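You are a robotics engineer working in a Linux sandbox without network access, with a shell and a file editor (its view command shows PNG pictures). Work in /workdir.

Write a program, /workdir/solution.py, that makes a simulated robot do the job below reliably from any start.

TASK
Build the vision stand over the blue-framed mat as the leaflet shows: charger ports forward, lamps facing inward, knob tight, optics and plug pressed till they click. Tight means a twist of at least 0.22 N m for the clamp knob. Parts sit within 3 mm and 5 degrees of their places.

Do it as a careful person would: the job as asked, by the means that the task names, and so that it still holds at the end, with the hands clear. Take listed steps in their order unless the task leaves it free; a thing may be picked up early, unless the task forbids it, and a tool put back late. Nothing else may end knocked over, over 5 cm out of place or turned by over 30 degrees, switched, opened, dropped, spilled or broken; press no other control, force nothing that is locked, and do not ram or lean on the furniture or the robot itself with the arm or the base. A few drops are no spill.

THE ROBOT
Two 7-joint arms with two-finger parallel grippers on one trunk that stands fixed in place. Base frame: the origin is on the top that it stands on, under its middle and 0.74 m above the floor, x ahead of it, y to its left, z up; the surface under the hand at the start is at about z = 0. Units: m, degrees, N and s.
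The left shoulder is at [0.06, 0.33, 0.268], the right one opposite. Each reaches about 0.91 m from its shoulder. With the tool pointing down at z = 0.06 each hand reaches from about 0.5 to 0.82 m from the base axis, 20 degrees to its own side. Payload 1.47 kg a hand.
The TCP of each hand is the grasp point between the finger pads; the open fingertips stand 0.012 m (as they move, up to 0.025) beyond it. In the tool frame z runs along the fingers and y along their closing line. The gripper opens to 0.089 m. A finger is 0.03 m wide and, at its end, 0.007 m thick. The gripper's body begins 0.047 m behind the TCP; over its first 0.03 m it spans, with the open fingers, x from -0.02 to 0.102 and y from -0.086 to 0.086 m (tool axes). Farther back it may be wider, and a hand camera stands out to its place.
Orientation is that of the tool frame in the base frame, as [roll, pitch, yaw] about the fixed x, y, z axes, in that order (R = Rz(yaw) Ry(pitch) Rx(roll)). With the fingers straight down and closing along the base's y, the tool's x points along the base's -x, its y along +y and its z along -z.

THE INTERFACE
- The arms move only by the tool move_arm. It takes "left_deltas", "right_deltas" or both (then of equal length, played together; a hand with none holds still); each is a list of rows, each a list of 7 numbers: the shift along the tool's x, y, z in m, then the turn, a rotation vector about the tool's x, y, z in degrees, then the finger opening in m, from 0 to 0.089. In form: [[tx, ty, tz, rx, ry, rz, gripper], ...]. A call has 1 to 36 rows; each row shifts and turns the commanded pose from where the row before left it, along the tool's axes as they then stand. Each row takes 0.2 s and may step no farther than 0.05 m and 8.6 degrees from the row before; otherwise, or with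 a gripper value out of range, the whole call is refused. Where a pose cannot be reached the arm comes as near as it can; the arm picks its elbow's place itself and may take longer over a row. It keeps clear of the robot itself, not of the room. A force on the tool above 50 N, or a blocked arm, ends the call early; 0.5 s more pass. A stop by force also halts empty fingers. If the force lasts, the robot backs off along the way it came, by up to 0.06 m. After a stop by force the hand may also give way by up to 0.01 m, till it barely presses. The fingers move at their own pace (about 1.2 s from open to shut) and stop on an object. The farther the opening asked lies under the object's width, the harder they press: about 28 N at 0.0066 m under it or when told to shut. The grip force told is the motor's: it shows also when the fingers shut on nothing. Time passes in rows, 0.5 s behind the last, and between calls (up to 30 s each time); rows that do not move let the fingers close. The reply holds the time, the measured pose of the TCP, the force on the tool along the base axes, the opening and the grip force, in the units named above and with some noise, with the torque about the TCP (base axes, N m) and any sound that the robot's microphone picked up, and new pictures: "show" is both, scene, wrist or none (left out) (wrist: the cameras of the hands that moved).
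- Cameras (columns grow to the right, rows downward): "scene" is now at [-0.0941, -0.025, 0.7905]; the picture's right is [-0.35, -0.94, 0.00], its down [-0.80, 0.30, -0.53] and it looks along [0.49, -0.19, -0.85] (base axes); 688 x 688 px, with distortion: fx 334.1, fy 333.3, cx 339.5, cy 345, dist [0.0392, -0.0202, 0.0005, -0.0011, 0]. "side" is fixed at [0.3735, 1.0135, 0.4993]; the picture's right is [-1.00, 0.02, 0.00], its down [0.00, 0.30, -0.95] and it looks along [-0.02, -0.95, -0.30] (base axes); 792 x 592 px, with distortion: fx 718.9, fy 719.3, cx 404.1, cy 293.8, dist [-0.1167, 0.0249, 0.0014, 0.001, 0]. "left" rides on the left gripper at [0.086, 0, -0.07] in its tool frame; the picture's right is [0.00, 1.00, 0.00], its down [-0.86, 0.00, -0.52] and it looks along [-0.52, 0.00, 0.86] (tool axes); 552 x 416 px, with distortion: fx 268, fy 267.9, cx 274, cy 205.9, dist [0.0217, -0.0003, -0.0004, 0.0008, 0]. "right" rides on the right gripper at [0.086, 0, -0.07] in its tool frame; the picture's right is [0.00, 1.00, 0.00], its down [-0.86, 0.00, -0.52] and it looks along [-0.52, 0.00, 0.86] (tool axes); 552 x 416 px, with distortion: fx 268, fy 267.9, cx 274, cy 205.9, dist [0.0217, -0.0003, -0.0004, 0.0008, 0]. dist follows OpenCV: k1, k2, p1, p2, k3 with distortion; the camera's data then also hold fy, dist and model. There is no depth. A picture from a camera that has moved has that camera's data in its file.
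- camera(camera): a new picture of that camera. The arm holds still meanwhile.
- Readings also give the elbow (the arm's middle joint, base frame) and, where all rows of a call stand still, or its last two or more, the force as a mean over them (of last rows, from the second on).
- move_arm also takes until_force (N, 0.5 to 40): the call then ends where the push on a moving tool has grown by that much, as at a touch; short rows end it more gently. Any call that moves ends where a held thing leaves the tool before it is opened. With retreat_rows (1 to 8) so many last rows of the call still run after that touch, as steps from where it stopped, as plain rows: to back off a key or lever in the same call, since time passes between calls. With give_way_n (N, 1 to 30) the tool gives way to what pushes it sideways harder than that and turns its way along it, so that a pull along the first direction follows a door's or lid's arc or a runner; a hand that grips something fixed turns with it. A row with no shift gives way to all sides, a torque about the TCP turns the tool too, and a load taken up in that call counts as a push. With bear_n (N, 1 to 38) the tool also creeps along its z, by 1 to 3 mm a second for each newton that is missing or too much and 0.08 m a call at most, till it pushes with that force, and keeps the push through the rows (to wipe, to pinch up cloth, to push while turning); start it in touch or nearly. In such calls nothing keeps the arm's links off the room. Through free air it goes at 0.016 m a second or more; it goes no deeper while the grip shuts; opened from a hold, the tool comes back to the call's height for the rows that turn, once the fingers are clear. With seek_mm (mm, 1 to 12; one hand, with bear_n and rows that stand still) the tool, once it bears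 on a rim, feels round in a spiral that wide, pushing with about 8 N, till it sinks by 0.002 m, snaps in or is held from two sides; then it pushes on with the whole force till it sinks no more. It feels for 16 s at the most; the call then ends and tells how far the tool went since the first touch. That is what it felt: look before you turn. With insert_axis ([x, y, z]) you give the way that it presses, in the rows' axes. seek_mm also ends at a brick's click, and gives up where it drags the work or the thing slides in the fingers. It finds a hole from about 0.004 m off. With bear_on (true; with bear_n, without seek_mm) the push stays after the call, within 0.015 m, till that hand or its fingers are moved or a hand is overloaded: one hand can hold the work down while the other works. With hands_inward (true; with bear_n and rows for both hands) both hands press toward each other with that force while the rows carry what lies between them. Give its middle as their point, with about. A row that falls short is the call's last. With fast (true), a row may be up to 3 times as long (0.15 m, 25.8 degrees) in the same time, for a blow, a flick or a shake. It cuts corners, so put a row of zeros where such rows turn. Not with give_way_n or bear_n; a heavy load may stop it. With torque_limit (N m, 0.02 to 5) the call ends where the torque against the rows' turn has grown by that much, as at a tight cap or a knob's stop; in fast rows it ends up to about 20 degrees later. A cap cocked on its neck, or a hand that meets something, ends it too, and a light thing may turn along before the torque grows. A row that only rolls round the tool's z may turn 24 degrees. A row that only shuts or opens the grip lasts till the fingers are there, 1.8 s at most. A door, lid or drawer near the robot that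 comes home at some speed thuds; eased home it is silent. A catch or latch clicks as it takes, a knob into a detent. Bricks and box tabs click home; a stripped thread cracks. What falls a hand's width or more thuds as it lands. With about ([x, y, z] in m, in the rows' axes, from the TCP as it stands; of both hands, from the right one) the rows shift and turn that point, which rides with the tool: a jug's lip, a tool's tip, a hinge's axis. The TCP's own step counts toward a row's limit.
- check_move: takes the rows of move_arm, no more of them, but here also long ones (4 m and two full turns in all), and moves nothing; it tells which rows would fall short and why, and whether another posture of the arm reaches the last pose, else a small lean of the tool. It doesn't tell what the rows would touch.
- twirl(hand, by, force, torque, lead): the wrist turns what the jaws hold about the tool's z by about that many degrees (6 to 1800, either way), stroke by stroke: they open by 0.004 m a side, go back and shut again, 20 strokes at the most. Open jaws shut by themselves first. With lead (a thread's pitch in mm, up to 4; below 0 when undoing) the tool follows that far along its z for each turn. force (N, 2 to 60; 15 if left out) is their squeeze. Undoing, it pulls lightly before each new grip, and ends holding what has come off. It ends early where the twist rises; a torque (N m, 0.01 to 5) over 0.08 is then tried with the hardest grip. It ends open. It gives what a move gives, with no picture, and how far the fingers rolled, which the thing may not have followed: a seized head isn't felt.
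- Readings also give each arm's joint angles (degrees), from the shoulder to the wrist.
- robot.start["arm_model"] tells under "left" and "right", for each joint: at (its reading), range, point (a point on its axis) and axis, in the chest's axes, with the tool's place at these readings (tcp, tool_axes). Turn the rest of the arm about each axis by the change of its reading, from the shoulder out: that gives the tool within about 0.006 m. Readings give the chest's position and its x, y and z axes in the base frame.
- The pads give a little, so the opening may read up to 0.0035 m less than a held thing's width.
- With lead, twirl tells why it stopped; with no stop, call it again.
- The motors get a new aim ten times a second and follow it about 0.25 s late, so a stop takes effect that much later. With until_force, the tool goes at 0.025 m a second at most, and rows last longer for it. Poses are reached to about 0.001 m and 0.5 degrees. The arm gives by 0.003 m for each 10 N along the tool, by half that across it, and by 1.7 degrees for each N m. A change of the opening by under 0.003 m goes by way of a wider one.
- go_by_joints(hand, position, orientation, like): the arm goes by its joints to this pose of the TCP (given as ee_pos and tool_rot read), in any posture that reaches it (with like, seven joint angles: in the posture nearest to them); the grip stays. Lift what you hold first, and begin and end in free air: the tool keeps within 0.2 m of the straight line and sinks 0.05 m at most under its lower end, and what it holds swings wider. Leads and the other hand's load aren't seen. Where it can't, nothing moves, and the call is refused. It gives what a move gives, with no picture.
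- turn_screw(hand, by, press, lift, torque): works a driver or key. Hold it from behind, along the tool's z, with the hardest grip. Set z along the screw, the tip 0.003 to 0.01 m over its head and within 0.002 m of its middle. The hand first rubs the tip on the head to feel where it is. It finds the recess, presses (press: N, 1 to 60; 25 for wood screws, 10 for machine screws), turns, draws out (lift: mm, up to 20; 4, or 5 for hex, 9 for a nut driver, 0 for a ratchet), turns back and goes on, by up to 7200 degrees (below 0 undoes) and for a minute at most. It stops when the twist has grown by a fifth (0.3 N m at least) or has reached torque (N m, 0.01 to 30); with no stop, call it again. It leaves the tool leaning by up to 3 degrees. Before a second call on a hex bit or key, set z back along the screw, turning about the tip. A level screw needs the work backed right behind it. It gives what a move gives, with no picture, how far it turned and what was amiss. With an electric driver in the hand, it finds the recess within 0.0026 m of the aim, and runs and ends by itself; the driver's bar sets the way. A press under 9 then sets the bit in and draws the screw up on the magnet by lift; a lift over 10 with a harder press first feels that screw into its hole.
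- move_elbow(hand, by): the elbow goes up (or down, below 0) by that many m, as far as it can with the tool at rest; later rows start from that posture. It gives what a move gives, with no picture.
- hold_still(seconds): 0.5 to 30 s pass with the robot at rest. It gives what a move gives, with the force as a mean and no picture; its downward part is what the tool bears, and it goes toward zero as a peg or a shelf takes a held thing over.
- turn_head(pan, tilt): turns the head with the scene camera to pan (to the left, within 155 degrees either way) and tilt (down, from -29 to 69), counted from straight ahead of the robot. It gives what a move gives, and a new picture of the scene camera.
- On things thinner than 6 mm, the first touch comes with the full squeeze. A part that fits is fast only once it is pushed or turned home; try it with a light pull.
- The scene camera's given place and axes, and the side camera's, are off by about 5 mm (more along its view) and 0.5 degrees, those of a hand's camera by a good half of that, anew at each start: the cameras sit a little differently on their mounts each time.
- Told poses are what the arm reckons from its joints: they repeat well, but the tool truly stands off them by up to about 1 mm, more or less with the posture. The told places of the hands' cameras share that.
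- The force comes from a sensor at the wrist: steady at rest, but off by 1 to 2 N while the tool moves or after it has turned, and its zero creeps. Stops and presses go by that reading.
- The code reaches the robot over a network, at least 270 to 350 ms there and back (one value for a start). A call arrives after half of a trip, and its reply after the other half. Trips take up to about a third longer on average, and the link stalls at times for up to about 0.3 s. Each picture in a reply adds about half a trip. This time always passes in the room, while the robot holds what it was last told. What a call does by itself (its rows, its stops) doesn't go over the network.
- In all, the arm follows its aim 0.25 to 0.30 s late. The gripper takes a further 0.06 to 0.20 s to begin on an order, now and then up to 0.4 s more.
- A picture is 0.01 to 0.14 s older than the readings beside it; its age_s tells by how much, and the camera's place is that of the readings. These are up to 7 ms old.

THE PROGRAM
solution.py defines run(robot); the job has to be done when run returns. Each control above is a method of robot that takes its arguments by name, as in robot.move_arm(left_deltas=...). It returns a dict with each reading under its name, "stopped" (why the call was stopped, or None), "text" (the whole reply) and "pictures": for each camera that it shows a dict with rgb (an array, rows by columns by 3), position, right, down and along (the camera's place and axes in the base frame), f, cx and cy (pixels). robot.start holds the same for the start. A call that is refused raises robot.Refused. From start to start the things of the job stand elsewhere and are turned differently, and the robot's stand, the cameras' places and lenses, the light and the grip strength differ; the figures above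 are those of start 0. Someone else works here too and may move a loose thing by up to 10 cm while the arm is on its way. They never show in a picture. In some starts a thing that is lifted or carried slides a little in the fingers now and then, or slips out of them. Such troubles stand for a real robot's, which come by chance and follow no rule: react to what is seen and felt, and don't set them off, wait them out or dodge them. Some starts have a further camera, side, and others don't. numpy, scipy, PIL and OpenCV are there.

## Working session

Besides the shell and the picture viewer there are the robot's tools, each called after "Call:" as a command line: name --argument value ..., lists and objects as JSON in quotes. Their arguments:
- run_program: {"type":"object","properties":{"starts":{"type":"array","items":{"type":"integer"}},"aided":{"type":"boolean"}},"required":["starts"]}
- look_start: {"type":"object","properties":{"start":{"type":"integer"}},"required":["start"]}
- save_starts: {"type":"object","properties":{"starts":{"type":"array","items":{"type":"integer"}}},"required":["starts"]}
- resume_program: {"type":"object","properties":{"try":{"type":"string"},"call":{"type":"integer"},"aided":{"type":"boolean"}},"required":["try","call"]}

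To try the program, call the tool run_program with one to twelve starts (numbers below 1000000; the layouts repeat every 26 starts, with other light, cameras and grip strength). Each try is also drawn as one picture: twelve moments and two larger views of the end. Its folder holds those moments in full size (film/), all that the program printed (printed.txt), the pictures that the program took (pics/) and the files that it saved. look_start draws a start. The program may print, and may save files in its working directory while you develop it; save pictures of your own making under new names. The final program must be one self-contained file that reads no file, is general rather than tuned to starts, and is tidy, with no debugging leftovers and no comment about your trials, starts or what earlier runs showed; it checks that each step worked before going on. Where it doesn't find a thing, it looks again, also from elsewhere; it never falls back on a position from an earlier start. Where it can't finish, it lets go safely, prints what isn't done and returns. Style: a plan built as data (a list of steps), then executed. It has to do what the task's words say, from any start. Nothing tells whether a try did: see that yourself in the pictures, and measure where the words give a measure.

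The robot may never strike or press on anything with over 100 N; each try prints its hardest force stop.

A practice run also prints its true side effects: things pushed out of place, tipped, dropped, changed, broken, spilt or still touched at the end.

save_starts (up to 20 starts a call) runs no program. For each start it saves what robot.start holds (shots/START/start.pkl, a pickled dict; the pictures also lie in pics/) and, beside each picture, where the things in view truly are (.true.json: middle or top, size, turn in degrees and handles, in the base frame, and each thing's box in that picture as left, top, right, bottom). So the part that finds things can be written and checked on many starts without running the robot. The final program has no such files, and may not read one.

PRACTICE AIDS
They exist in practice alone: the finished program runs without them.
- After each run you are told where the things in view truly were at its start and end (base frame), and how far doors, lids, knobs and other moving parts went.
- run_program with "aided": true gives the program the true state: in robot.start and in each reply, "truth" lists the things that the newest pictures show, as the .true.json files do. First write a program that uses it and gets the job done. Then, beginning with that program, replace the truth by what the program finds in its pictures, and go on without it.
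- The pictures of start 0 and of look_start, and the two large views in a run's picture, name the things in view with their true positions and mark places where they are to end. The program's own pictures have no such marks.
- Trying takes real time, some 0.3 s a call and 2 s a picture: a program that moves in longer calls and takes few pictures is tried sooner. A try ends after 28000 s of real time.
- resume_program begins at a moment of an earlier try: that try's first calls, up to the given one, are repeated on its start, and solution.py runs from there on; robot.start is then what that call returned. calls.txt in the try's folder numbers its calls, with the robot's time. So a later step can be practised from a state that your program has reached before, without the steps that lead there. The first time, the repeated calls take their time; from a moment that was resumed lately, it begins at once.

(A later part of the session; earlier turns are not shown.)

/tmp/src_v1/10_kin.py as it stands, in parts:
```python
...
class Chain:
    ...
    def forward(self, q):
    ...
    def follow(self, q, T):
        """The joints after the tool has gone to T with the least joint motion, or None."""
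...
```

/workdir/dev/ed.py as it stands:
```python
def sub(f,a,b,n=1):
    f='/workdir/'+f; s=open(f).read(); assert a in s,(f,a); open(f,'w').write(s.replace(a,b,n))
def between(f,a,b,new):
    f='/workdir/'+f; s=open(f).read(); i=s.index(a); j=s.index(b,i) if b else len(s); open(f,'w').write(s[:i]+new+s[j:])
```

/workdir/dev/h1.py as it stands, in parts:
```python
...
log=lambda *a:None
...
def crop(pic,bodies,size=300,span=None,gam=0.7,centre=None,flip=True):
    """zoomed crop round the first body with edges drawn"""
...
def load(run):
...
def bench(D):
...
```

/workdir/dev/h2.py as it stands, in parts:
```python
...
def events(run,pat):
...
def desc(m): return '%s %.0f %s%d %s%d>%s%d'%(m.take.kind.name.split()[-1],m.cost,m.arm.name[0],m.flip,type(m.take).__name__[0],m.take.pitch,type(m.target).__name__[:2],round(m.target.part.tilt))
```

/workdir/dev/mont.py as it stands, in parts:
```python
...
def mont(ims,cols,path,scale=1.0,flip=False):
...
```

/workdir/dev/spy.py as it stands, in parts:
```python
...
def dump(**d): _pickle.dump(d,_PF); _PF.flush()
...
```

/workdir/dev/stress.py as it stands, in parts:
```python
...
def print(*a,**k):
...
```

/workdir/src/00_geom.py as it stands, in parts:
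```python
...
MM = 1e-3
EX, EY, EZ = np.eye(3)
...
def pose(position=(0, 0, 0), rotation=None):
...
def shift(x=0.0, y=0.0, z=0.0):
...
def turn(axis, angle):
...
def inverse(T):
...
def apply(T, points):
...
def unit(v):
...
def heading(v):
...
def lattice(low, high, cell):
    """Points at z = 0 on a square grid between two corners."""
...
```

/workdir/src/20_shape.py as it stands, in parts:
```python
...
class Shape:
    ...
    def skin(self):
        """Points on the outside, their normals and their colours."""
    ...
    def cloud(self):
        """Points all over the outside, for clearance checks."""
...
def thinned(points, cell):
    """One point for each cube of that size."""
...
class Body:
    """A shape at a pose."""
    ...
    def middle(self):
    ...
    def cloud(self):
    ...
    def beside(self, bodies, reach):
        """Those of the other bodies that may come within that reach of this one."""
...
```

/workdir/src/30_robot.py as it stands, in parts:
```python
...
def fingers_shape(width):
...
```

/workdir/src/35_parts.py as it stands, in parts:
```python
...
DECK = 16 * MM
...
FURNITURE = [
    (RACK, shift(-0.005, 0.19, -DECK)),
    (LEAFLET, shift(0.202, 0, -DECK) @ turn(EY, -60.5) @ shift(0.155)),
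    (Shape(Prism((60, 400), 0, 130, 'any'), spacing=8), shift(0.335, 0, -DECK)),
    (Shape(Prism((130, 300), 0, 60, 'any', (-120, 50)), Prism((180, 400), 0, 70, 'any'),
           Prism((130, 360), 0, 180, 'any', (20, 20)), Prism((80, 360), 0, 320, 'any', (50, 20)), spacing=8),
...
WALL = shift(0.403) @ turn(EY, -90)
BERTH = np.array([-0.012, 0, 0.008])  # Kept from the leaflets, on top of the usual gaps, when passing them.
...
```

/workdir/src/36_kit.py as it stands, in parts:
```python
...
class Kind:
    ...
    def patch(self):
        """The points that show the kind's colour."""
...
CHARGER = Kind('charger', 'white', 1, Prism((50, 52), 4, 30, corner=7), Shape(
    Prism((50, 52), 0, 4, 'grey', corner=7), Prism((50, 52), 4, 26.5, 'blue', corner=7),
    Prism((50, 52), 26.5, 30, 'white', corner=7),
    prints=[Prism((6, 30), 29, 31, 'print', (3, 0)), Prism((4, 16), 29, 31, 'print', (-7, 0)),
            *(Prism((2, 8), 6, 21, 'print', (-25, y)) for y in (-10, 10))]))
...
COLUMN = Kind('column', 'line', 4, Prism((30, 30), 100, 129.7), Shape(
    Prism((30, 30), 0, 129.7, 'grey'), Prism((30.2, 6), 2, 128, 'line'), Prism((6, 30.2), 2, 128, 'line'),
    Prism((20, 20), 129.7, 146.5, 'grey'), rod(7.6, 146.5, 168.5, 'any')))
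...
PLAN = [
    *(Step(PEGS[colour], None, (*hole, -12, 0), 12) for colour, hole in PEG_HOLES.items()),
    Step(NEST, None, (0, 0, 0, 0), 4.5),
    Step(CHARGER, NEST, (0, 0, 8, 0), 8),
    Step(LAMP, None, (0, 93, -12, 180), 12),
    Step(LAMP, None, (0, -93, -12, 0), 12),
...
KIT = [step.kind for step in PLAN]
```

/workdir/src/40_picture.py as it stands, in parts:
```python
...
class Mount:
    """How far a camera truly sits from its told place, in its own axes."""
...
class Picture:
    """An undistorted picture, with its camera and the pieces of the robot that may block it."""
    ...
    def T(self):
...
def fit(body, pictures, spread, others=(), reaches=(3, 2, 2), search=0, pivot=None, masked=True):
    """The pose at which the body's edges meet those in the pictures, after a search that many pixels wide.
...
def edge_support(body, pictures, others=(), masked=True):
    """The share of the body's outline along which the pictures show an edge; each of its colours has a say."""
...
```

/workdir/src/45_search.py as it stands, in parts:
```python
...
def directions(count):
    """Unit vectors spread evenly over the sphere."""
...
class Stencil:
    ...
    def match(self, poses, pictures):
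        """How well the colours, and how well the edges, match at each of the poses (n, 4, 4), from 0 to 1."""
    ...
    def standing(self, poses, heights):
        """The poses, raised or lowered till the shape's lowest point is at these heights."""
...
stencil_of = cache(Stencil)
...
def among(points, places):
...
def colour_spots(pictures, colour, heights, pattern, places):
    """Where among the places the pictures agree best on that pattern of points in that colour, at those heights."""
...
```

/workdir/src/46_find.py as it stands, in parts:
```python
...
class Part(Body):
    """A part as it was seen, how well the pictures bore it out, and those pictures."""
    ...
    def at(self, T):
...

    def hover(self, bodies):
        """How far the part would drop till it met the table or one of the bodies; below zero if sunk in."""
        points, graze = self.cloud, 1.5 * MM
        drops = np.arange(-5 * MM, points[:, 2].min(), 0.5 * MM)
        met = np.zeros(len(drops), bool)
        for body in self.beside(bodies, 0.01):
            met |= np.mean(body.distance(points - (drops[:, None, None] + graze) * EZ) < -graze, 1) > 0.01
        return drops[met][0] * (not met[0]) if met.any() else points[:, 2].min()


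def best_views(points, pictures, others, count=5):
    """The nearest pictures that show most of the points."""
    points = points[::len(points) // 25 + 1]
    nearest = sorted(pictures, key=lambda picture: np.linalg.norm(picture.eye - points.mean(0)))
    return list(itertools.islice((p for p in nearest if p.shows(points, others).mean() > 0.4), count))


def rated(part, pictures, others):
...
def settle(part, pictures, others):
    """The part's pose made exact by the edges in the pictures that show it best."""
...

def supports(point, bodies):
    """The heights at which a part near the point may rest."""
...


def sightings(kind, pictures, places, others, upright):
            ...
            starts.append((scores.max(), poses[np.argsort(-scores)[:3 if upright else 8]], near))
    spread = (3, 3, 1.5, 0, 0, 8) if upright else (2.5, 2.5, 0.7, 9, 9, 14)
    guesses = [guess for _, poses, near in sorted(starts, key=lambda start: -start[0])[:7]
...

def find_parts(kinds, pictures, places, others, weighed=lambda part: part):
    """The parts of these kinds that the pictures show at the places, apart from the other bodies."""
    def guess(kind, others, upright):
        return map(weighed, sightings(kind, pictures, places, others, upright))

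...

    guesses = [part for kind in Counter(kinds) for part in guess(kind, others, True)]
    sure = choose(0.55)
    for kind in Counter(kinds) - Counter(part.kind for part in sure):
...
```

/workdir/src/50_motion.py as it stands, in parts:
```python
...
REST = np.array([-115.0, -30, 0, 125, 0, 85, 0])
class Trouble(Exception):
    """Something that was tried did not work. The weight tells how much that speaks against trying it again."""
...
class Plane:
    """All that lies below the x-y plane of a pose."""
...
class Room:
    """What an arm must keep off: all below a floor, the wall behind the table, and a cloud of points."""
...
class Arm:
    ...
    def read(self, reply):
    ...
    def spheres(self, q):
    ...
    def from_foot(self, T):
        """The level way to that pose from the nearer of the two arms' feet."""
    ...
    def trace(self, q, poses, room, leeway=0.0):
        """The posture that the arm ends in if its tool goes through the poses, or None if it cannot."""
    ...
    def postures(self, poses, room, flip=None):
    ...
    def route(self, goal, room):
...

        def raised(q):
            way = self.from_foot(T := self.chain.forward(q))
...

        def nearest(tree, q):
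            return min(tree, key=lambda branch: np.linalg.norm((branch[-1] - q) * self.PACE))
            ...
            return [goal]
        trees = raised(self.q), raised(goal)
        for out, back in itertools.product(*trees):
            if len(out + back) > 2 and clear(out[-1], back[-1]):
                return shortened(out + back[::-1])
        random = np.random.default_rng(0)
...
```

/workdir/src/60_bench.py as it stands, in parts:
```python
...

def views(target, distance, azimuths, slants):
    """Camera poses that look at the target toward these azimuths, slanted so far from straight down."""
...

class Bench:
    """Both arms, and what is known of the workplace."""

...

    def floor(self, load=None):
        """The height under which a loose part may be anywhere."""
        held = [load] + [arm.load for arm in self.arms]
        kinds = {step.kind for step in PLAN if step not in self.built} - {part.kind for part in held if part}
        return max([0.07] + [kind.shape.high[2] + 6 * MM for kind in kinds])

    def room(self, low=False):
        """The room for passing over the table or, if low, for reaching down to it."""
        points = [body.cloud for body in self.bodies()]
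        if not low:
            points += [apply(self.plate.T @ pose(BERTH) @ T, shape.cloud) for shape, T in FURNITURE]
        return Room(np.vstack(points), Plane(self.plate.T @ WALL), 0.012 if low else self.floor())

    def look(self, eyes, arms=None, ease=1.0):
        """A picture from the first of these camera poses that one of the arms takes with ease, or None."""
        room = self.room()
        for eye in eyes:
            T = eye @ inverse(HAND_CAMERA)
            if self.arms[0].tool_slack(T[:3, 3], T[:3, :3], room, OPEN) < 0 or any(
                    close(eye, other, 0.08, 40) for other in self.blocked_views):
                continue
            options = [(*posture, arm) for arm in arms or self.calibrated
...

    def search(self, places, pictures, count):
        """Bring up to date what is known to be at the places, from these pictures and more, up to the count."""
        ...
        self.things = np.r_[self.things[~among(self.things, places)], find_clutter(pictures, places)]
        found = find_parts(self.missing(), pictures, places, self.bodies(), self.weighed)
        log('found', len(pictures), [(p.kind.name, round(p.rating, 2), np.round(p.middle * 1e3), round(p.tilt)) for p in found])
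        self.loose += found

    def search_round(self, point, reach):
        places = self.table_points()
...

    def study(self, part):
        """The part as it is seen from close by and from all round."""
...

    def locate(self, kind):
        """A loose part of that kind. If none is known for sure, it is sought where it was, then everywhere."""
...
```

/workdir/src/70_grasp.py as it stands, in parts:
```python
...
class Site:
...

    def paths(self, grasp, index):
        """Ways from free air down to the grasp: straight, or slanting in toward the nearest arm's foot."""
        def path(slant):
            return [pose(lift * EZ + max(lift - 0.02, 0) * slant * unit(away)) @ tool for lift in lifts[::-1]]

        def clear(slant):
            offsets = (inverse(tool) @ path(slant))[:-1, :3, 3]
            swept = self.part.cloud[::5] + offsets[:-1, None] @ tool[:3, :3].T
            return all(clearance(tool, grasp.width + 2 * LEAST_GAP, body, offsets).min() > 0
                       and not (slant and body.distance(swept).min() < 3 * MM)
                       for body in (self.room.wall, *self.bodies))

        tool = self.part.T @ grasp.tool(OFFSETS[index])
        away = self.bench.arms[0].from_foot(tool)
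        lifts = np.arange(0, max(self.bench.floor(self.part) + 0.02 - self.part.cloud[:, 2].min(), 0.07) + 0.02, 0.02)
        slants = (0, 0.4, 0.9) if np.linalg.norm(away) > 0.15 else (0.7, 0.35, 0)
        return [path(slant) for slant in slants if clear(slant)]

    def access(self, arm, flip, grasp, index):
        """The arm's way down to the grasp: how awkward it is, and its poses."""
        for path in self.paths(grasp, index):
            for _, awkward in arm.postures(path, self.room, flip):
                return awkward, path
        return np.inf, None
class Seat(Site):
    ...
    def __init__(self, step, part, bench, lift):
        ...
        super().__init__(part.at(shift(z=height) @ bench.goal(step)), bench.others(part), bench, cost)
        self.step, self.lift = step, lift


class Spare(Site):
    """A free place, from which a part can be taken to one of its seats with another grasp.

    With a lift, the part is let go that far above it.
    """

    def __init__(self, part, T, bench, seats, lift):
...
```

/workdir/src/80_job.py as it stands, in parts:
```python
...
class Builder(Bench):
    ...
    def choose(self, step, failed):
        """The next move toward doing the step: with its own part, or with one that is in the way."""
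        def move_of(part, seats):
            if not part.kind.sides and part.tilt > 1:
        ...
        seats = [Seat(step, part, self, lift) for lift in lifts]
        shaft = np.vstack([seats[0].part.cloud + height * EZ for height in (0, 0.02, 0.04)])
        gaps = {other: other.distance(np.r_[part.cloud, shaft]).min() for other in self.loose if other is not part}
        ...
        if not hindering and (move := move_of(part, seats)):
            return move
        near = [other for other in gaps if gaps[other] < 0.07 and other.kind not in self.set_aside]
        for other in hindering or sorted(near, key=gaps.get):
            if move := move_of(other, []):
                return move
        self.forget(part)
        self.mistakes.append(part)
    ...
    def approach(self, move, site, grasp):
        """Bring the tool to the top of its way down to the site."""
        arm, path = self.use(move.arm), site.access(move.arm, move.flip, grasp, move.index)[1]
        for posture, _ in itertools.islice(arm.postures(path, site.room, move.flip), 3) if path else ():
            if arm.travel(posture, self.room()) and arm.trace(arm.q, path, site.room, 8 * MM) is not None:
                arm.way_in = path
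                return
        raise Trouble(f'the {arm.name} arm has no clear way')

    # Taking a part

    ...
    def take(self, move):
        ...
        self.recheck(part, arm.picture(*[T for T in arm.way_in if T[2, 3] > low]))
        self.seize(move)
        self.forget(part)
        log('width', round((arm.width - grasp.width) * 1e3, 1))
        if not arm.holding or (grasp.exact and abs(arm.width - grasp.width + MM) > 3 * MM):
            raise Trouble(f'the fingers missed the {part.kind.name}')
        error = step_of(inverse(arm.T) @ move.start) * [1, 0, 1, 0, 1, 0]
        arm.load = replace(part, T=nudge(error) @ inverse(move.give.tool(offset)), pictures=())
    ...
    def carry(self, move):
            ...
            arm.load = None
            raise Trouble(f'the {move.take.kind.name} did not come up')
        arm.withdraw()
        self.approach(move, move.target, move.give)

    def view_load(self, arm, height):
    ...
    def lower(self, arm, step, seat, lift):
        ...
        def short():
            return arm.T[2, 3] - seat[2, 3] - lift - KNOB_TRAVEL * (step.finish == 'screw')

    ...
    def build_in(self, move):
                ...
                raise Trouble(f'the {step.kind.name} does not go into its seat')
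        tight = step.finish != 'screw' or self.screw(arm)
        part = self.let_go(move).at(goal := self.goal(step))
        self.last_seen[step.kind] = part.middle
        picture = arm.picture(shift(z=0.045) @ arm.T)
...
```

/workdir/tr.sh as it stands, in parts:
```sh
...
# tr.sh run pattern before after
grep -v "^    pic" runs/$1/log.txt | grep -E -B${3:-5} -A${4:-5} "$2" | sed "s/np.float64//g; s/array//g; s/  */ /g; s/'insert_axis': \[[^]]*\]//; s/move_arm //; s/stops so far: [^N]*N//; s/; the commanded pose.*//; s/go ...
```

```bash
cd /workdir && export OMP_NUM_THREADS=1 OPENBLAS_NUM_THREADS=1 && cat >> dev/h2.py <<'EOF'

def light_load(run,want):
    """only the wanted pictures of a run"""
    fh=open('runs/'+run+'/p.pks','rb'); i=-1; M={}; P={}; D=dict(start=int(run.split('start')[1]))
    while True:
        try: d=pickle.load(fh)
        except Exception: break
        if 'rgb' in d:
            i+=1
            if i in want:
                p=Picture.__new__(Picture); p.__dict__.update({k:v for k,v in d.items() if k not in('error','tool')}); p.mount=M.setdefault(d['hand'],Mount()); p.fingers=Body(fingers_shape(round(d['width'],3)),d['tool']); P[i]=p
        elif 'plate' in d: D['plate']=d['plate']; M.setdefault(d['hand'],Mount()).error=d['error']
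    return D,P
def surveyed(run):
    f='/tmp/w_%s.pkl'%run
    if not os.path.exists(f):
        n=next(events(run,'^found'))[0]+1; D,P=light_load(run,range(n)); B=bench(D); B.calibrated=list(B.arms); B.search(B.table_points(),list(P.values()),n)
        pickle.dump(dict(D,loose=[(p.kind.name,p.T,p.rating) for p in B.loose],things=B.things),open(f,'wb'))
    w=pickle.load(open(f,'rb')); B=bench(w); B.__class__=Builder; K={k.name:k for k in KIT}
    B.loose=[Part(K[n].shape,T,K[n],max(r,.6),(),True) for n,T,r in w['loose']]; B.things=w['things']; B.calibrated=list(B.arms)
    B.strangers=cKDTree(B.clutter()); B.accounted=set(KIT)
    for a in B.arms: a.q=REST.copy(); a.waiting=a.spheres(a.q)[0]
    return B
def state(run,k,skip=()):
    """k steps built, the part of step k missing"""
    B=surveyed(run)
    for i,st in enumerate(PLAN[:k+1]):
        if i in skip: continue
        B.forget(next(p for p in B.loose if p.kind is st.kind))
        if i<k: B.built[st]=Part(st.kind.shape,B.goal(st),st.kind)
    return B
def pics_before(run,line,n):
    last=max(int(l.split()[1]) for l in open('runs/'+run+'/log.txt').readlines()[:line] if l.startswith('    pic'))
    return list(light_load(run,range(last-n+1,last+1))[1].values())
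EOF
cat > /tmp/t3.py <<'EOF'
exec(open('dev/h2.py').read())
out={}
for run,k,line,n,pt in (('029_start2',1,378,4,(.229,-.364)),('029_start3',3,393,3,(.042,.045)),('029_start3',13,2401,4,(.013,-.223))):
    B=state(run,k); P=pics_before(run,line,n)
    f=find_parts([PLAN[k].kind],P,np.array([[*pt,0]]),B.bodies()); print(run,[(p.middle,p.tilt,p.rating,p.T[:3,2]) for p in f]); out[run,k]=f[0].T
pickle.dump(out,open('/tmp/hard.pkl','wb'))
EOF
time python3 /tmp/t3.py
```

```text
029_start2 [(array([ 0.23, -0.36,  0.01]), 180.0, np.float64(0.5570640609322507), array([ 0.,  0., -1.]))]
029_start3 [(array([0.04, 0.05, 0.01]), 89.99999999999989, np.float64(0.360400323678014), array([-0.94,  0.35,  0.  ]))]
029_start3 [(array([ 0.01, -0.22,  0.03]), 76.36046202157513, np.float64(0.7053273072732476), array([-0.97, -0.08,  0.24]))]
real	1m28.248s
user	1m25.237s
sys	0m1.515s
```

```bash
cd /workdir && export OMP_NUM_THREADS=1 OPENBLAS_NUM_THREADS=1 && cat > /tmp/t4.py <<'EOF'
exec(open('dev/h2.py').read())
H=pickle.load(open('/tmp/hard.pkl','rb'))
for (run,k),T in list(H.items())[:2]:
    B=state(run,k); kind=PLAN[k].kind; p=Part(kind.shape,T,kind,.6,(),True); B.loose.append(p)
    B.surroundings=B.room(low=True),Clutter(B.clutter()); S=Site(p,B.others(p),B)
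    G=[(S.crowding(g).min(),i,g) for i,g in enumerate(grasps_of(p,0)) if np.isfinite(S.lean(g))]
    ok=sorted(g for g in G if np.isfinite(g[0])); print(run,len(G),len(ok),Counter((type(g).__name__,g.pitch) for _,_,g in ok))
    for c,_,g in ok[:12]:
        i=S.crowding(g).argmin()
        print('  ',round(c,1),type(g).__name__,g.pitch,g.azimuth,OFFSETS[i]*1e3,len(S.paths(g,i)),[round(S.access(a,f,g,i)[0],1) for a in B.arms for f in (0,1,-1)])
    sp=spares(p,B,[Seat(PLAN[k],p,B,0)]); print(len(sp),{tuple(np.round(s.part.middle[:2],2)) for s in sp})
    t=time.time(); m=choose_move(S,sp,[],60); print(m and desc(m),time.time()-t)
EOF
time python3 /tmp/t4.py | sed 's/np.float64//g'
```

```text
029_start2 204 23 Counter({('Pinch', 0): 9, ('Grasp', 180): 5, ('Pinch', -25): 3, ('Pinch', 25): 3, ('Grasp', -135): 2, ('Pinch', 50): 1})
   1.8 Grasp 180 180 [-12.5   0.    4. ] 3 [inf, inf, inf, inf, (4.3), (5.0)]
   1.8 Grasp 180 165 [-12.5   0.    4. ] 3 [inf, inf, inf, inf, (4.0), (4.6)]
   2.5 Pinch 0 180 [-10.   0.   4.] 3 [inf, inf, inf, inf, (3.9), (4.5)]
   2.6 Grasp 180 195 [-12.5   0.    4. ] 3 [inf, inf, inf, inf, (4.2), (4.9)]
   2.8 Pinch 0 170 [-12.5   0.    4. ] 3 [inf, inf, inf, inf, (4.4), (5.0)]
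   2.8 Pinch 0 190 [-12.5   0.    4. ] 3 [inf, inf, inf, inf, (3.9), (4.5)]
   2.9 Grasp 180 150 [-12.5   0.   -4. ] 3 [inf, inf, inf, inf, (3.3), (3.9)]
   3.1 Grasp 180 330 [12.5  0.  -4. ] 3 [inf, inf, inf, inf, inf, inf]
   3.2 Pinch 0 160 [-15.   0.   4.] 3 [inf, inf, inf, inf, (4.8), (5.5)]
   3.2 Pinch 0 200 [-15.   0.   4.] 3 [inf, inf, inf, inf, (3.7), (4.2)]
   3.2 Pinch -25 180 [-15.   0.   4.] 3 [inf, inf, inf, (1.7), (2.6), (1.5)]
   3.3 Pinch 25 0 [15.  0.  4.] 3 [inf, inf, inf, (3.3), (3.6), (3.1)]
78 {((0.08), (-0.12)), ((0.14), (0.02)), ((0.16), (-0.26))}
peg 37 r1 G180>Sp180 8.208286762237549
029_start3 212 4 Counter({('Pinch', 50): 3, ('Pinch', 0): 1})
   3.4 Pinch 0 260 [15.  0.  4.] 1 [inf, inf, inf, inf, inf, inf]
   4.7 Pinch 50 45 [12.5  0.   4. ] 0 [inf, inf, inf, inf, inf, inf]
   5.2 Pinch 50 30 [10.  0.  4.] 0 [inf, inf, inf, inf, inf, inf]
   5.5 Pinch 50 60 [10.  0.  4.] 0 [inf, inf, inf, inf, inf, inf]
27 {((0.15), (0.05)), ((0.07), (-0.11)), ((0.09), (0.17))}
None 5.056926965713501
real	0m26.538s
user	0m21.483s
sys	0m4.921s
```

```bash
cd /workdir && for r in runs/02[089]_*; do grep -B4 " twirl " $r/log.txt | grep "^short\|twirl\|bear_n" | tail -4 | sed "s/  */ /g; s/{.*}//; s/ M \[[^]]*\]//; s/ F \[[^]]*\]//; s/stops so far: [^N]*N//; s/#[0-9]* //; s/ t [0-9.]*//; s/ w [0-9. ]*/ /;s/fingers rolled//" | cut -c1-75 | tr '\n' '|' | sed 's/^short[^|]*|short/short/'; echo; done | grep . ; sed -n '/^def thinned/,/^$/p' src/00_geom.py; sed -n '/^class Body/,$p' src/20_shape.py
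```

```text
 move_arm l 5r  p [395. -56.8 213.4] | twirl l  p [396.1 -54.7 209.9] : 1150.0 strokes: 7| twirl l  p [395.4 -55.8 207.5] : 940.0 strokes: 6| twirl l  p [396.5 -55.3 207.4] : 86.0 strokes: 3 stopped: the twist at the|
 move_arm r 5r  p [ 450.1 -304.2 214.3] | twirl r  p [ 447.7 -306. 213.1] : 930.0 strokes: 6| twirl r  p [ 448.5 -307.1 209.9] : 910.0 strokes: 6| twirl r  p [ 448.1 -305.9 208.3] : 386.0 strokes: 5 stopped: the twist at |
 move_arm l 5r  p [ 449.7 -107. 213.5] | twirl l  p [ 448.1 -105.7 212. ] : 1070.0 strokes: 7| twirl l  p [ 447.3 -104.4 208.3] : 920.0 strokes: 6| twirl l  p [ 447.6 -103.7 207.5] : 183.0 strokes: 4 stopped: the twist at |
 move_arm r 5r  p [ 448.9 -304.5 214.4] | twirl r  p [ 448.1 -304.7 211.7] : 1010.0 strokes: 7| twirl r  p [ 448.3 -305.6 206.8] : 900.0 strokes: 6| twirl r  p [ 449.3 -305.2 205.7] : 257.0 strokes: 4 stopped: the twist at |
 move_arm r 5r  p [396.4 -54.6 215.1] | twirl r  p [396.4 -55.2 213. ] : 1210.0 strokes: 7| twirl r  p [396.7 -54.6 209.8] : 900.0 strokes: 6| twirl r  p [397.9 -54. 208.9] : 180.0 strokes: 4 stopped: the twist at the|
 move_arm l 5r  p [394.4 -57.1 214.9] | twirl l  p [396.9 -56.8 213.4] : 990.0 strokes: 7| twirl l  p [397.5 -53.7 211.4] : 880.0 strokes: 6| twirl l  p [397.8 -53.4 211.2] : 310.0 strokes: 4 stopped: the twist at th|
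 move_arm l 5r  p [ 447.1 -154.5 214.4] | twirl l  p [ 446.9 -154.4 211.6] : 1110.0 strokes: 7| twirl l  p [ 446.5 -156.4 209.8] : 900.0 strokes: 6| twirl l  p [ 447.3 -155.2 209.3] : 183.0 strokes: 4 stopped: the twist at |
 move_arm l 5r  p [ 448.7 -154.8 214.2] | twirl l  p [ 447.1 -154.6 212.8] : 1000.0 strokes: 7| twirl l  p [ 446.8 -154.5 209.7] : 900.0 strokes: 6| twirl l  p [ 447.3 -155.3 209.9] : 267.0 strokes: 4 stopped: the twist at |
short [0.15 0.67 5.11]| move_arm r 5r  p [ 436.1 -148.2 203.9] | twirl r  p [ 435.1 -148.2 204.8] : 1.0 strokes: 2 stopped: the twist at th|
 move_arm l 5r  p [448.1 -55.2 213.6] | twirl l  p [446.9 -56.4 209.6] : 1010.0 strokes: 7| twirl l  p [445. -56.3 205.9] : 910.0 strokes: 6| twirl l  p [447. -56. 205.7] : 258.0 strokes: 4 stopped: the twist at the |
 move_arm l 5r  p [450.2 -51. 213.4] | twirl l  p [447.2 -53. 211.3] : 980.0 strokes: 6| twirl l  p [446.8 -53.3 208.3] : 910.0 strokes: 6| twirl l  p [447.1 -53.8 207.9] : 292.0 strokes: 4 stopped: the twist at th|
 move_arm r 5r  p [396.4 -54.5 213.6] | twirl r  p [397.1 -57.2 210.4] : 1120.0 strokes: 7| twirl r  p [396.4 -55.9 207.8] : 900.0 strokes: 6| twirl r  p [396.5 -56.2 207.3] : 182.0 strokes: 4 stopped: the twist at th|
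class Body:
    """A shape at a pose."""
    shape: Shape
    T: np.ndarray

    @property
    def middle(self):
        return apply(self.T, self.shape.middle)

    @property
    def cloud(self):
        return apply(self.T, self.shape.cloud)

    def distance(self, points):
        return self.shape.distance(apply(inverse(self.T), points))

    def hides(self, points, eye, margin=-0.1 * MM):
        back = inverse(self.T)
        return self.shape.hides(apply(back, points), apply(back, eye), margin)

    def beside(self, bodies, reach):
        """Those of the other bodies that may come within that reach of this one."""
        return [body for body in bodies
                if body is not self and body.distance(self.middle[None])[0] < self.shape.radius + reach]
```

```bash
cd /workdir && grep -n -A5 "^def thinned" src/*.py; cat > /tmp/e.py <<'EOF'
exec(open('dev/ed.py').read())
F='src/46_find.py'
between(F,'    def hover(self, bodies):','def best_views','''    def hover(self, bodies):
        """How far the part would drop till it met the table or one of the bodies; below zero if sunk in.

        What is strung on the column may stay at any height.
        """
        if any(body.shape is COLUMN.shape and body.distance(self.T[None, :3, 3])[0] < 0 for body in bodies):
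            return 0.0
        points, graze = self.cloud, 1.5 * MM
        drops = np.arange(-5 * MM, min(points[:, 2].min(), 0.03), 0.5 * MM)
        met = np.zeros(len(drops), bool)
        for body in self.beside(bodies, 0.01):
            met |= np.mean(body.distance(points - (drops[:, None, None] + graze) * EZ) < -graze, 1) > 0.01
        return drops[met][0] * (not met[0]) if met.any() else points[:, 2].min()


''')
between(F,'def supports(point, bodies):','    spread = (3, 3, 1.5, 0, 0, 8) if upright','''def ledges(places, bodies):
    """The rough heights at which a part may have come to rest, each with the places over which it may."""
    tops = np.vstack([apply(body.T, body.shape.skin[0][body.shape.skin[1] @ body.T[2, :3] > 0.9]) for body in bodies])
    tops = tops[among(tops, places) & (tops[:, 2] > 1.5 * DECK - MM)]
    heights = DECK * np.round((tops[:, 2] + MM) / DECK)
    return [(0, places), (DECK, places)] + [(height, tops[heights == height]) for height in np.unique(heights)]


def supports(point, ledge, bodies):
    """The heights to try for a part that seems to rest near the point, on a ledge that high."""
    if ledge > DECK:
        return ledge + DECK * np.array([-0.45, -0.1, 0.25])
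    raised = any(body.distance(np.r_[point[:2], DECK / 2][None])[0] < 5 * MM for body in bodies)
    return (0, DECK / 3, DECK) if raised else (0,)


def sightings(kind, pictures, places, others, upright):
    """The best guesses at where a part of this kind stands upright, or lies in some other way."""
    stencil, middle, size = stencil_of(kind.shape), kind.patch.mean(0), np.ptp(kind.patch, axis=0)
    attitudes = kind.attitudes([0] if upright else [15, 50, 90, 120, 180]) @ pose(-middle)
    pattern = np.vstack([apply(T, kind.patch[::len(attitudes)]) for T in attitudes])
    reach = 2 * MM + size.max() / 10
    offsets = lattice((-reach, -reach), (reach + MM, reach + MM), reach / (1 + reach // 0.006)) if upright else [0]
    spots = []
    for ledge, region in ledges(places, others):
        heights = ledge + (middle[2] if upright else size.min() / 2)
        heights = heights + size[2] * (np.linspace(-0.4, 0.4, 6) if upright and size[2] > 0.05 else np.zeros(1))
        some = colour_spots(pictures, kind.colour, heights, pattern, region)
        some = some[np.all([body.distance(some) > 2 * MM for body in others], 0)]
        spots.extend(np.insert(some, 3, ledge, 1)[:2 if ledge > DECK else 14 if upright else 8])
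    starts = []
    for *spot, ledge in thinned(np.reshape(spots, (-1, 4)), 0.012):
        if near := best_views(spot + 4 * MM * directions(9), pictures, others, 4):
            poses = np.vstack([pose(np.add(spot, offset)) @ attitudes for offset in offsets])
            poses = np.vstack([stencil.standing(poses, support) for support in supports(spot, ledge, others)])
            scores = stencil.scores(poses, near)
            starts.append((scores.max(), poses[np.argsort(-scores)[:3 if upright else 8]], near))
''')
sub(F,'''def find_parts(kinds, pictures, places, others, weighed=lambda part: part):
    """The parts of these kinds that the pictures show at the places, apart from the other bodies."""
''','''def find_parts(kinds, pictures, places, others, weighed=lambda part: part, hunches=()):
    """The parts of these kinds that the pictures show at the places, apart from the other bodies."""
''')
sub(F,'''    guesses = [part for kind in Counter(kinds) for part in guess(kind, others, True)]
''','''    guesses = [weighed(settle(hunch, pictures, others)) for hunch in hunches if hunch.kind in kinds]
    guesses += [part for kind in Counter(kinds) for part in guess(kind, others, True)]
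''')
F='src/60_bench.py'
between(F,'    def floor(self, load=None):','    def look(self','''    def floor(self, load=None):
        """The height under which a loose part may be anywhere."""
        held = [load] + [arm.load for arm in self.arms]
        kinds = {step.kind for step in PLAN if step not in self.built} - {part.kind for part in held if part}
        return max([LOW_FLOOR] + [kind.shape.high[2] + 6 * MM for kind in kinds])

    def room(self, low=False):
        """The room for passing over the table or, if low, for reaching down to it.

        A load is not lifted over a loose column whose place is known, but carried round it.
        """
        points, floor = [body.cloud for body in self.bodies()], 0.012 if low else self.floor()
        if not low:
            points += [apply(self.plate.T @ pose(BERTH) @ T, shape.cloud) for shape, T in FURNITURE]
            for part in self.loose:
                if part.kind is COLUMN and any(arm.load for arm in self.arms):
                    points += [thinned(part.cloud, 6 * MM) + 0.03 * way * [1, 1, 0] for way in directions(14)]
                    floor = LOW_FLOOR
        return Room(np.vstack(points), Plane(self.plate.T @ WALL), floor)

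''')
sub(F,'''class Bench:
''','''LOW_FLOOR = 0.07


class Bench:
''')
sub(F,'''def views(target''','''LOW_FLOOR = 0.07


def views(target''')
sub(F,'''LOW_FLOOR = 0.07


class Bench:
''','''class Bench:
''')
sub(F,'''        found = find_parts(self.missing(), pictures, places, self.bodies(), self.weighed)
''','''        found = find_parts(self.missing(), pictures, places, self.bodies(), self.weighed, hunches)
''')
sub(F,'''    def search(self, places, pictures, count):''','''    def search(self, places, pictures, count, hunches=()):''')
between(F,'    def search_round(self','    def study(self','''    def search_round(self, point, distance, hunches):
        places = self.table_points()
        places = places[np.linalg.norm((places - point)[:, :2], axis=1) < 0.16]
        if len(places):
            self.search(places, self.circle(point, distance), 4, hunches)

''')
between(F,'    def locate(self, kind):','        while True:','''    def locate(self, step):
        """The step's loose part. If none is known for sure, it is sought where it was, at its seat, then everywhere."""
        kind, goal = step.kind, self.goal(step)
        seated = [Part(kind.shape, shift(z=share * step.depth * MM) @ goal, kind) for share in (0, 0.6)]
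        searches = [lambda: self.search_round(self.last_seen.get(kind, self.plate.middle) * [1, 1, 0], 0.33, seated),
                    lambda: self.search(self.table_points(), [], 11, seated)]
        if goal[2, 3] > LOW_FLOOR:
            searches.insert(1, lambda: self.search_round(goal[:3, 3], 0.26, seated))
''')
F='src/50_motion.py'
between(F,'        def raised(q):','        def nearest(tree, q):','''        def exits(q):
            away = self.from_foot(T := self.chain.forward(q))
            ways = [0.04 * EZ, 0.1 * EZ] if np.linalg.norm(away) > 0.18 else [0.1 * unit(away), 0.15 * EX + 0.04 * EZ]
            ends = [self.chain.follow(q, pose(way) @ T) for way in ways]
            return [[q]] + [[q, end] for end in ends if end is not None and clear(q, end)]

''')
sub(F,'''        trees = raised(self.q), raised(goal)
        for out, back in itertools.product(*trees):
            if len(out + back) > 2 and clear(out[-1], back[-1]):
''','''        trees = exits(self.q), exits(goal)
        pairs = sorted(itertools.product(*map(enumerate, trees)), key=lambda pair: pair[0][0] ** 2 + pair[1][0] ** 2)
        for (_, out), (_, back) in pairs[1:]:
            if clear(out[-1], back[-1]):
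''')
F='src/70_grasp.py'
between(F,'    def paths(self, grasp, index):','    def access(self','''    def paths(self, grasp, index):
        """Ways from free air down to the grasp: straight, slanting in toward the nearest arm's foot, or tips first."""
        def path(slant):
            return [pose(lift * EZ + max(lift - 0.02, 0) * slant) @ tool for lift in lifts[::-1]]

        def clear(slant):
            offsets = (inverse(tool) @ path(slant))[:-1, :3, 3]
            swept = self.part.cloud[::5] + offsets[:-1, None] @ tool[:3, :3].T
            return all(clearance(tool, grasp.width + 2 * LEAST_GAP, body, offsets).min() > 0
                       and not (slant.any() and body.distance(swept).min() < 3 * MM)
                       for body in (self.room.wall, *self.bodies))

        tool = self.part.T @ grasp.tool(OFFSETS[index])
        away, lifts = self.bench.arms[0].from_foot(tool), self.lifts(self.bench.floor(self.part))
        shares = (0, 0.4, 0.9) if np.linalg.norm(away) > 0.15 else (0.7, 0.35, 0)
        slants = list(filter(clear, np.outer(shares, unit(away)))) or filter(clear, [tool[:3, 2] * [-1.2, -1.2, 0]])
        return [path(slant) for slant in slants]

    def lifts(self, floor):
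        """The stages by which the part rises from here to above that floor."""
        return np.arange(0, max(floor + 0.02 - self.part.cloud[:, 2].min(), 0.07) + 0.02, 0.02)

''')
sub(F,'''        self.step, self.lift = step, lift
''','''        self.step, self.lift = step, lift
        self.twirled = step.finish == 'screw' and not lift

    def lean(self, grasp):
        return np.inf if self.twirled and grasp.pitch else super().lean(grasp)

    def crowding(self, grasp):
        return np.where(self.twirled & (abs(OFFSETS[:, 0]) > MM), np.inf, super().crowding(grasp))
''')
F='src/80_job.py'
between(F,'        def move_of(part, seats):','        shaft = np.vstack','''        def move_of(part, seats, leeway=0):
            if not part.kind.sides and part.tilt > 1:
                part.T = part.T @ turn(EZ, heading(part.T[2]))
            source = Site(part, self.others(part), self)
            easy = 8 + part.tilt / 30 + 4 * self.set_aside[part.kind]
            tries = (seats, easy), (spares(part, self, seats), 30 + leeway), (seats, 25 + leeway)
            return next(filter(None, (choose_move(source, targets, failed, limit) for targets, limit in tries)), None)

        part = self.locate(step)
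        self.surroundings = self.room(low=True), Clutter(self.clutter())
        shares = (0, 0.5, 1) if step.depth >= 12 else (0, 1) if step.finish == 'screw' else (0,)
        seats = [Seat(step, part, self, share * (step.depth - 5) * MM) for share in shares]
''')
sub(F,'''                return move
        self.forget(part)
        self.mistakes.append(part)
        raise Trouble(f'there is no way''','''                return move
        if not hindering and (move := move_of(part, seats, 30)):
            return move
        self.forget(part)
        self.mistakes.append(part)
        raise Trouble(f'there is no way''')
between(F,'''        arm, path = self.use(move.arm), site.access''','''        raise Trouble(f'the {arm.name} arm has no clear way')''','''        arm, path = self.use(move.arm), site.access(move.arm, move.flip, grasp, move.index)[1]
        room = self.room()
        way = path and path[-len(site.lifts(room.floor)):]
        for posture, _ in itertools.islice(arm.postures(way, site.room, move.flip), 3) if way else ():
            if arm.travel(posture, room) and arm.trace(arm.q, way, site.room, 8 * MM) is not None:
                arm.way_in = path
                return
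''')
sub(F,'''abs(arm.width - grasp.width + MM) > 3 * MM):
            raise Trouble(f'the fingers missed the {part.kind.name}')
''','''abs(arm.width - grasp.width + 0.5 * MM) > 3.5 * MM):
            raise Trouble(f'the fingers missed the {part.kind.name}')
        self.accounted.add(part.kind)
''')
sub(F,'''            raise Trouble(f'the {move.take.kind.name} did not come up')
        arm.withdraw()
''','''            raise Trouble(f'the {move.take.kind.name} did not come up')
        arm.way_in = arm.way_in[-len(move.source.lifts(self.room().floor)):]
        arm.withdraw()
''')
sub(F,'''return arm.T[2, 3] - seat[2, 3] - lift - KNOB_TRAVEL * (step.finish == 'screw')''','''return arm.T[2, 3] - seat[2, 3] - max(lift, KNOB_TRAVEL * (step.finish == 'screw'))''')
sub(F,'''        tight = step.finish != 'screw' or self.screw(arm)
        part = self.let_go(move).at(goal := self.goal(step))
''','''        tight, goal = self.screw(arm) if move.target.twirled else step.finish != 'screw', self.goal(step)
        part = self.let_go(move).at(goal if tight else shift(z=KNOB_TRAVEL) @ goal)
''')
sub(F,'''                self.seize(move)
                arm.feel(pose(-swerve''','''                self.seize(move)
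                if not arm.holding:
                    raise Trouble('the fingers slid off')
                arm.feel(pose(-swerve''')
EOF
python3 /tmp/e.py; ./mk.sh dev/spy.py
```

```text
src/20_shape.py:173:def thinned(points, cell):
src/20_shape.py-174-    """One point for each cube of that size."""
src/20_shape.py-175-    return points[np.unique(np.round(points / cell), axis=0, return_index=True)[1]]
src/20_shape.py-176-
src/20_shape.py-177-
src/20_shape.py-178-@dataclass(eq=False)
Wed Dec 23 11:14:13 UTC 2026
```

```bash
cd /workdir && export OMP_NUM_THREADS=1 OPENBLAS_NUM_THREADS=1 && python3 - <<'EOF'
exec(open('dev/ed.py').read())
sub('src/80_job.py','''        self.accounted.add(part.kind)
''','''        if KIT.count(part.kind) == 1:
            self.accounted.add(part.kind)
''')
EOF
grep -n "^found" runs/029_start2/log.txt | awk -F: '$1>3274' | head -2 | cut -c1-100; grep -n "^found" runs/029_start4/log.txt | awk -F: '$1>4542' | head -2 | cut -c1-100; grep -n "^study clamp knob" runs/029_start13/log.txt | tail -1 | cut -c1-60
cat > /tmp/t5.py <<'EOF'
exec(open('dev/h2.py').read())
def after(run,line,pat='^found'): return next(i for i,l in enumerate(open('runs/'+run+'/log.txt')) if i>line and re.match(pat,l))
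cases=[('029_start2',5,1507,4,(1,)),('029_start2',5,1562,11,(1,)),('029_start13',7,1481,4,()),('029_start13',7,1542,11,()),('029_start2',11,after('029_start2',3274),4,(1,)),('029_start2',11,after('029_start2',3274,'found 11'),11,(1,)),('029_start13',11,after('029_start13',2890,'study clamp knob'),4,(7,))]
for run,k,line,n,skip in cases[int(sys.argv[1])::2]:
    B=state(run,k,skip); P=pics_before(run,line,n); st=PLAN[k]; goal=B.goal(st)
    places=B.table_points()
    if n==4: places=places[np.linalg.norm((places-goal[:3,3])[:,:2],axis=1)<.16]
    for h in ((),[Part(st.kind.shape, shift(z=share * st.depth * MM) @ goal, st.kind) for share in (0, 0.6)]):
        t=time.time(); f=find_parts([st.kind],P,places,B.bodies(),B.weighed,h); print(run,st.kind.name,n,len(h),[(np.round(p.middle*1e3),round(p.tilt),round(p.rating,2)) for p in f],round(time.time()-t))
EOF
python3 /tmp/t5.py 0 > /tmp/o0 2>&1 & sleep 45; python3 /tmp/t5.py 1 > /tmp/o1 2>&1; wait; cat /tmp/o0 /tmp/o1 | sed 's/np.float64//g; s/array//g'
```

```text
3294:found 4 []
3335:found 11 [('charger', np.float64(0.21), array([422., -96.,  30.]), 0)]
4572:found 4 [('charger', np.float64(0.25), array([ 277., -202.,   29.]), 0)]
4623:found 11 [('camera arm', np.float64(0.33), array([ 287., -193.,  102.]), 90), ('charger', np.fl
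2914:study clamp knob 4 [np.float64(0.26)] [0. 0.] 0 [ 446.3
029_start2 charger 4 0 [(([ 331., -303.,   39.]), 0, (0.38))] 6
029_start2 charger 4 2 [(([ 331., -303.,   40.]), 0, (0.39))] 5
029_start13 side lamp 4 0 [(([ 451., -131.,   90.]), 0, (0.6))] 2
029_start13 side lamp 4 2 [(([ 451., -131.,   90.]), 0, (0.6))] 1
029_start2 clamp knob 4 0 [(([ 446., -304.,  194.]), 0, (0.81))] 1
029_start2 clamp knob 4 2 [(([ 446., -304.,  194.]), 0, (0.81))] 1
029_start13 clamp knob 4 0 [(([ 447., -156.,  193.]), 0, (0.86))] 1
029_start13 clamp knob 4 2 [(([ 447., -156.,  193.]), 0, (0.87))] 0
029_start2 charger 11 0 [(([ 332., -304.,   39.]), 0, (0.34))] 7
029_start2 charger 11 2 [(([ 332., -304.,   39.]), 0, (0.34))] 5
029_start13 side lamp 11 0 [(([ 451., -133.,   89.]), 0, (0.56))] 4
029_start13 side lamp 11 2 [(([ 451., -133.,   89.]), 0, (0.56))] 1
029_start2 clamp knob 11 0 [] 3
029_start2 clamp knob 11 2 [] 1
```

```bash
cd /workdir && export OMP_NUM_THREADS=1 OPENBLAS_NUM_THREADS=1 && cat > /tmp/t6.py <<'EOF'
exec(open('dev/h2.py').read())
run,k,line,n,skip=('029_start2',5,1507,4,(1,))
B=state(run,k,skip); P=pics_before(run,line,n); st=PLAN[k]; goal=B.goal(st)
f=sightings(CHARGER,P,goal[None,:3,3],B.bodies(),False)
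print([(np.round(p.middle*1e3),round(p.tilt),round(p.rating,2)) for p in f])
p=find_parts([CHARGER],P,goal[None,:3,3],B.bodies())[0]
q=p.at(fit(p,P,(2,2,2,9,9,9),B.bodies(),(4,3,2,2),search=8)); o=q.beside(B.bodies(),.1)
print(q.middle*1e3,q.tilt,rated(q,P,o).rating,edge_support(q,P,o),q.hover(o),[b.distance(q.cloud).min() for b in o])
mont([crop(x,[y],220) for y in (p,q) for x in P],4)
EOF
python3 /tmp/t6.py | sed 's/np.float64//g; s/array//g'
```

```text
[(([ 300., -303.,   46.]), 0, (0.32)), (([ 300., -303.,   46.]), 0, (0.32)), (([ 315., -302.,   47.]), 180, (0.21)), (([ 313., -295.,   62.]), 130, 0.0), (([ 328., -341.,   39.]), 0, (0.09))]
[ 329.62 -303.29   43.85] 9.395401162633787 0.7299358979196414 0.8375755531482801 0.0014999999999999944 [(0.004478670655950295), (0.08683454218682726), (0.05055751571817306), (0.04266551840773483), (0.042134116138328834), (1.0718091304925265e-05)]Traceback (most recent call last):
  File "/tmp/t6.py", line 9, in <module>
    mont([crop(x,[y],220) for y in (p,q) for x in P],4)
    ~~~~^^^^^^^^^^^^^^^^^^^^^^^^^^^^^^^^^^^^^^^^^^^^^^^
TypeError: mont() missing 1 required positional argument: 'path'
```

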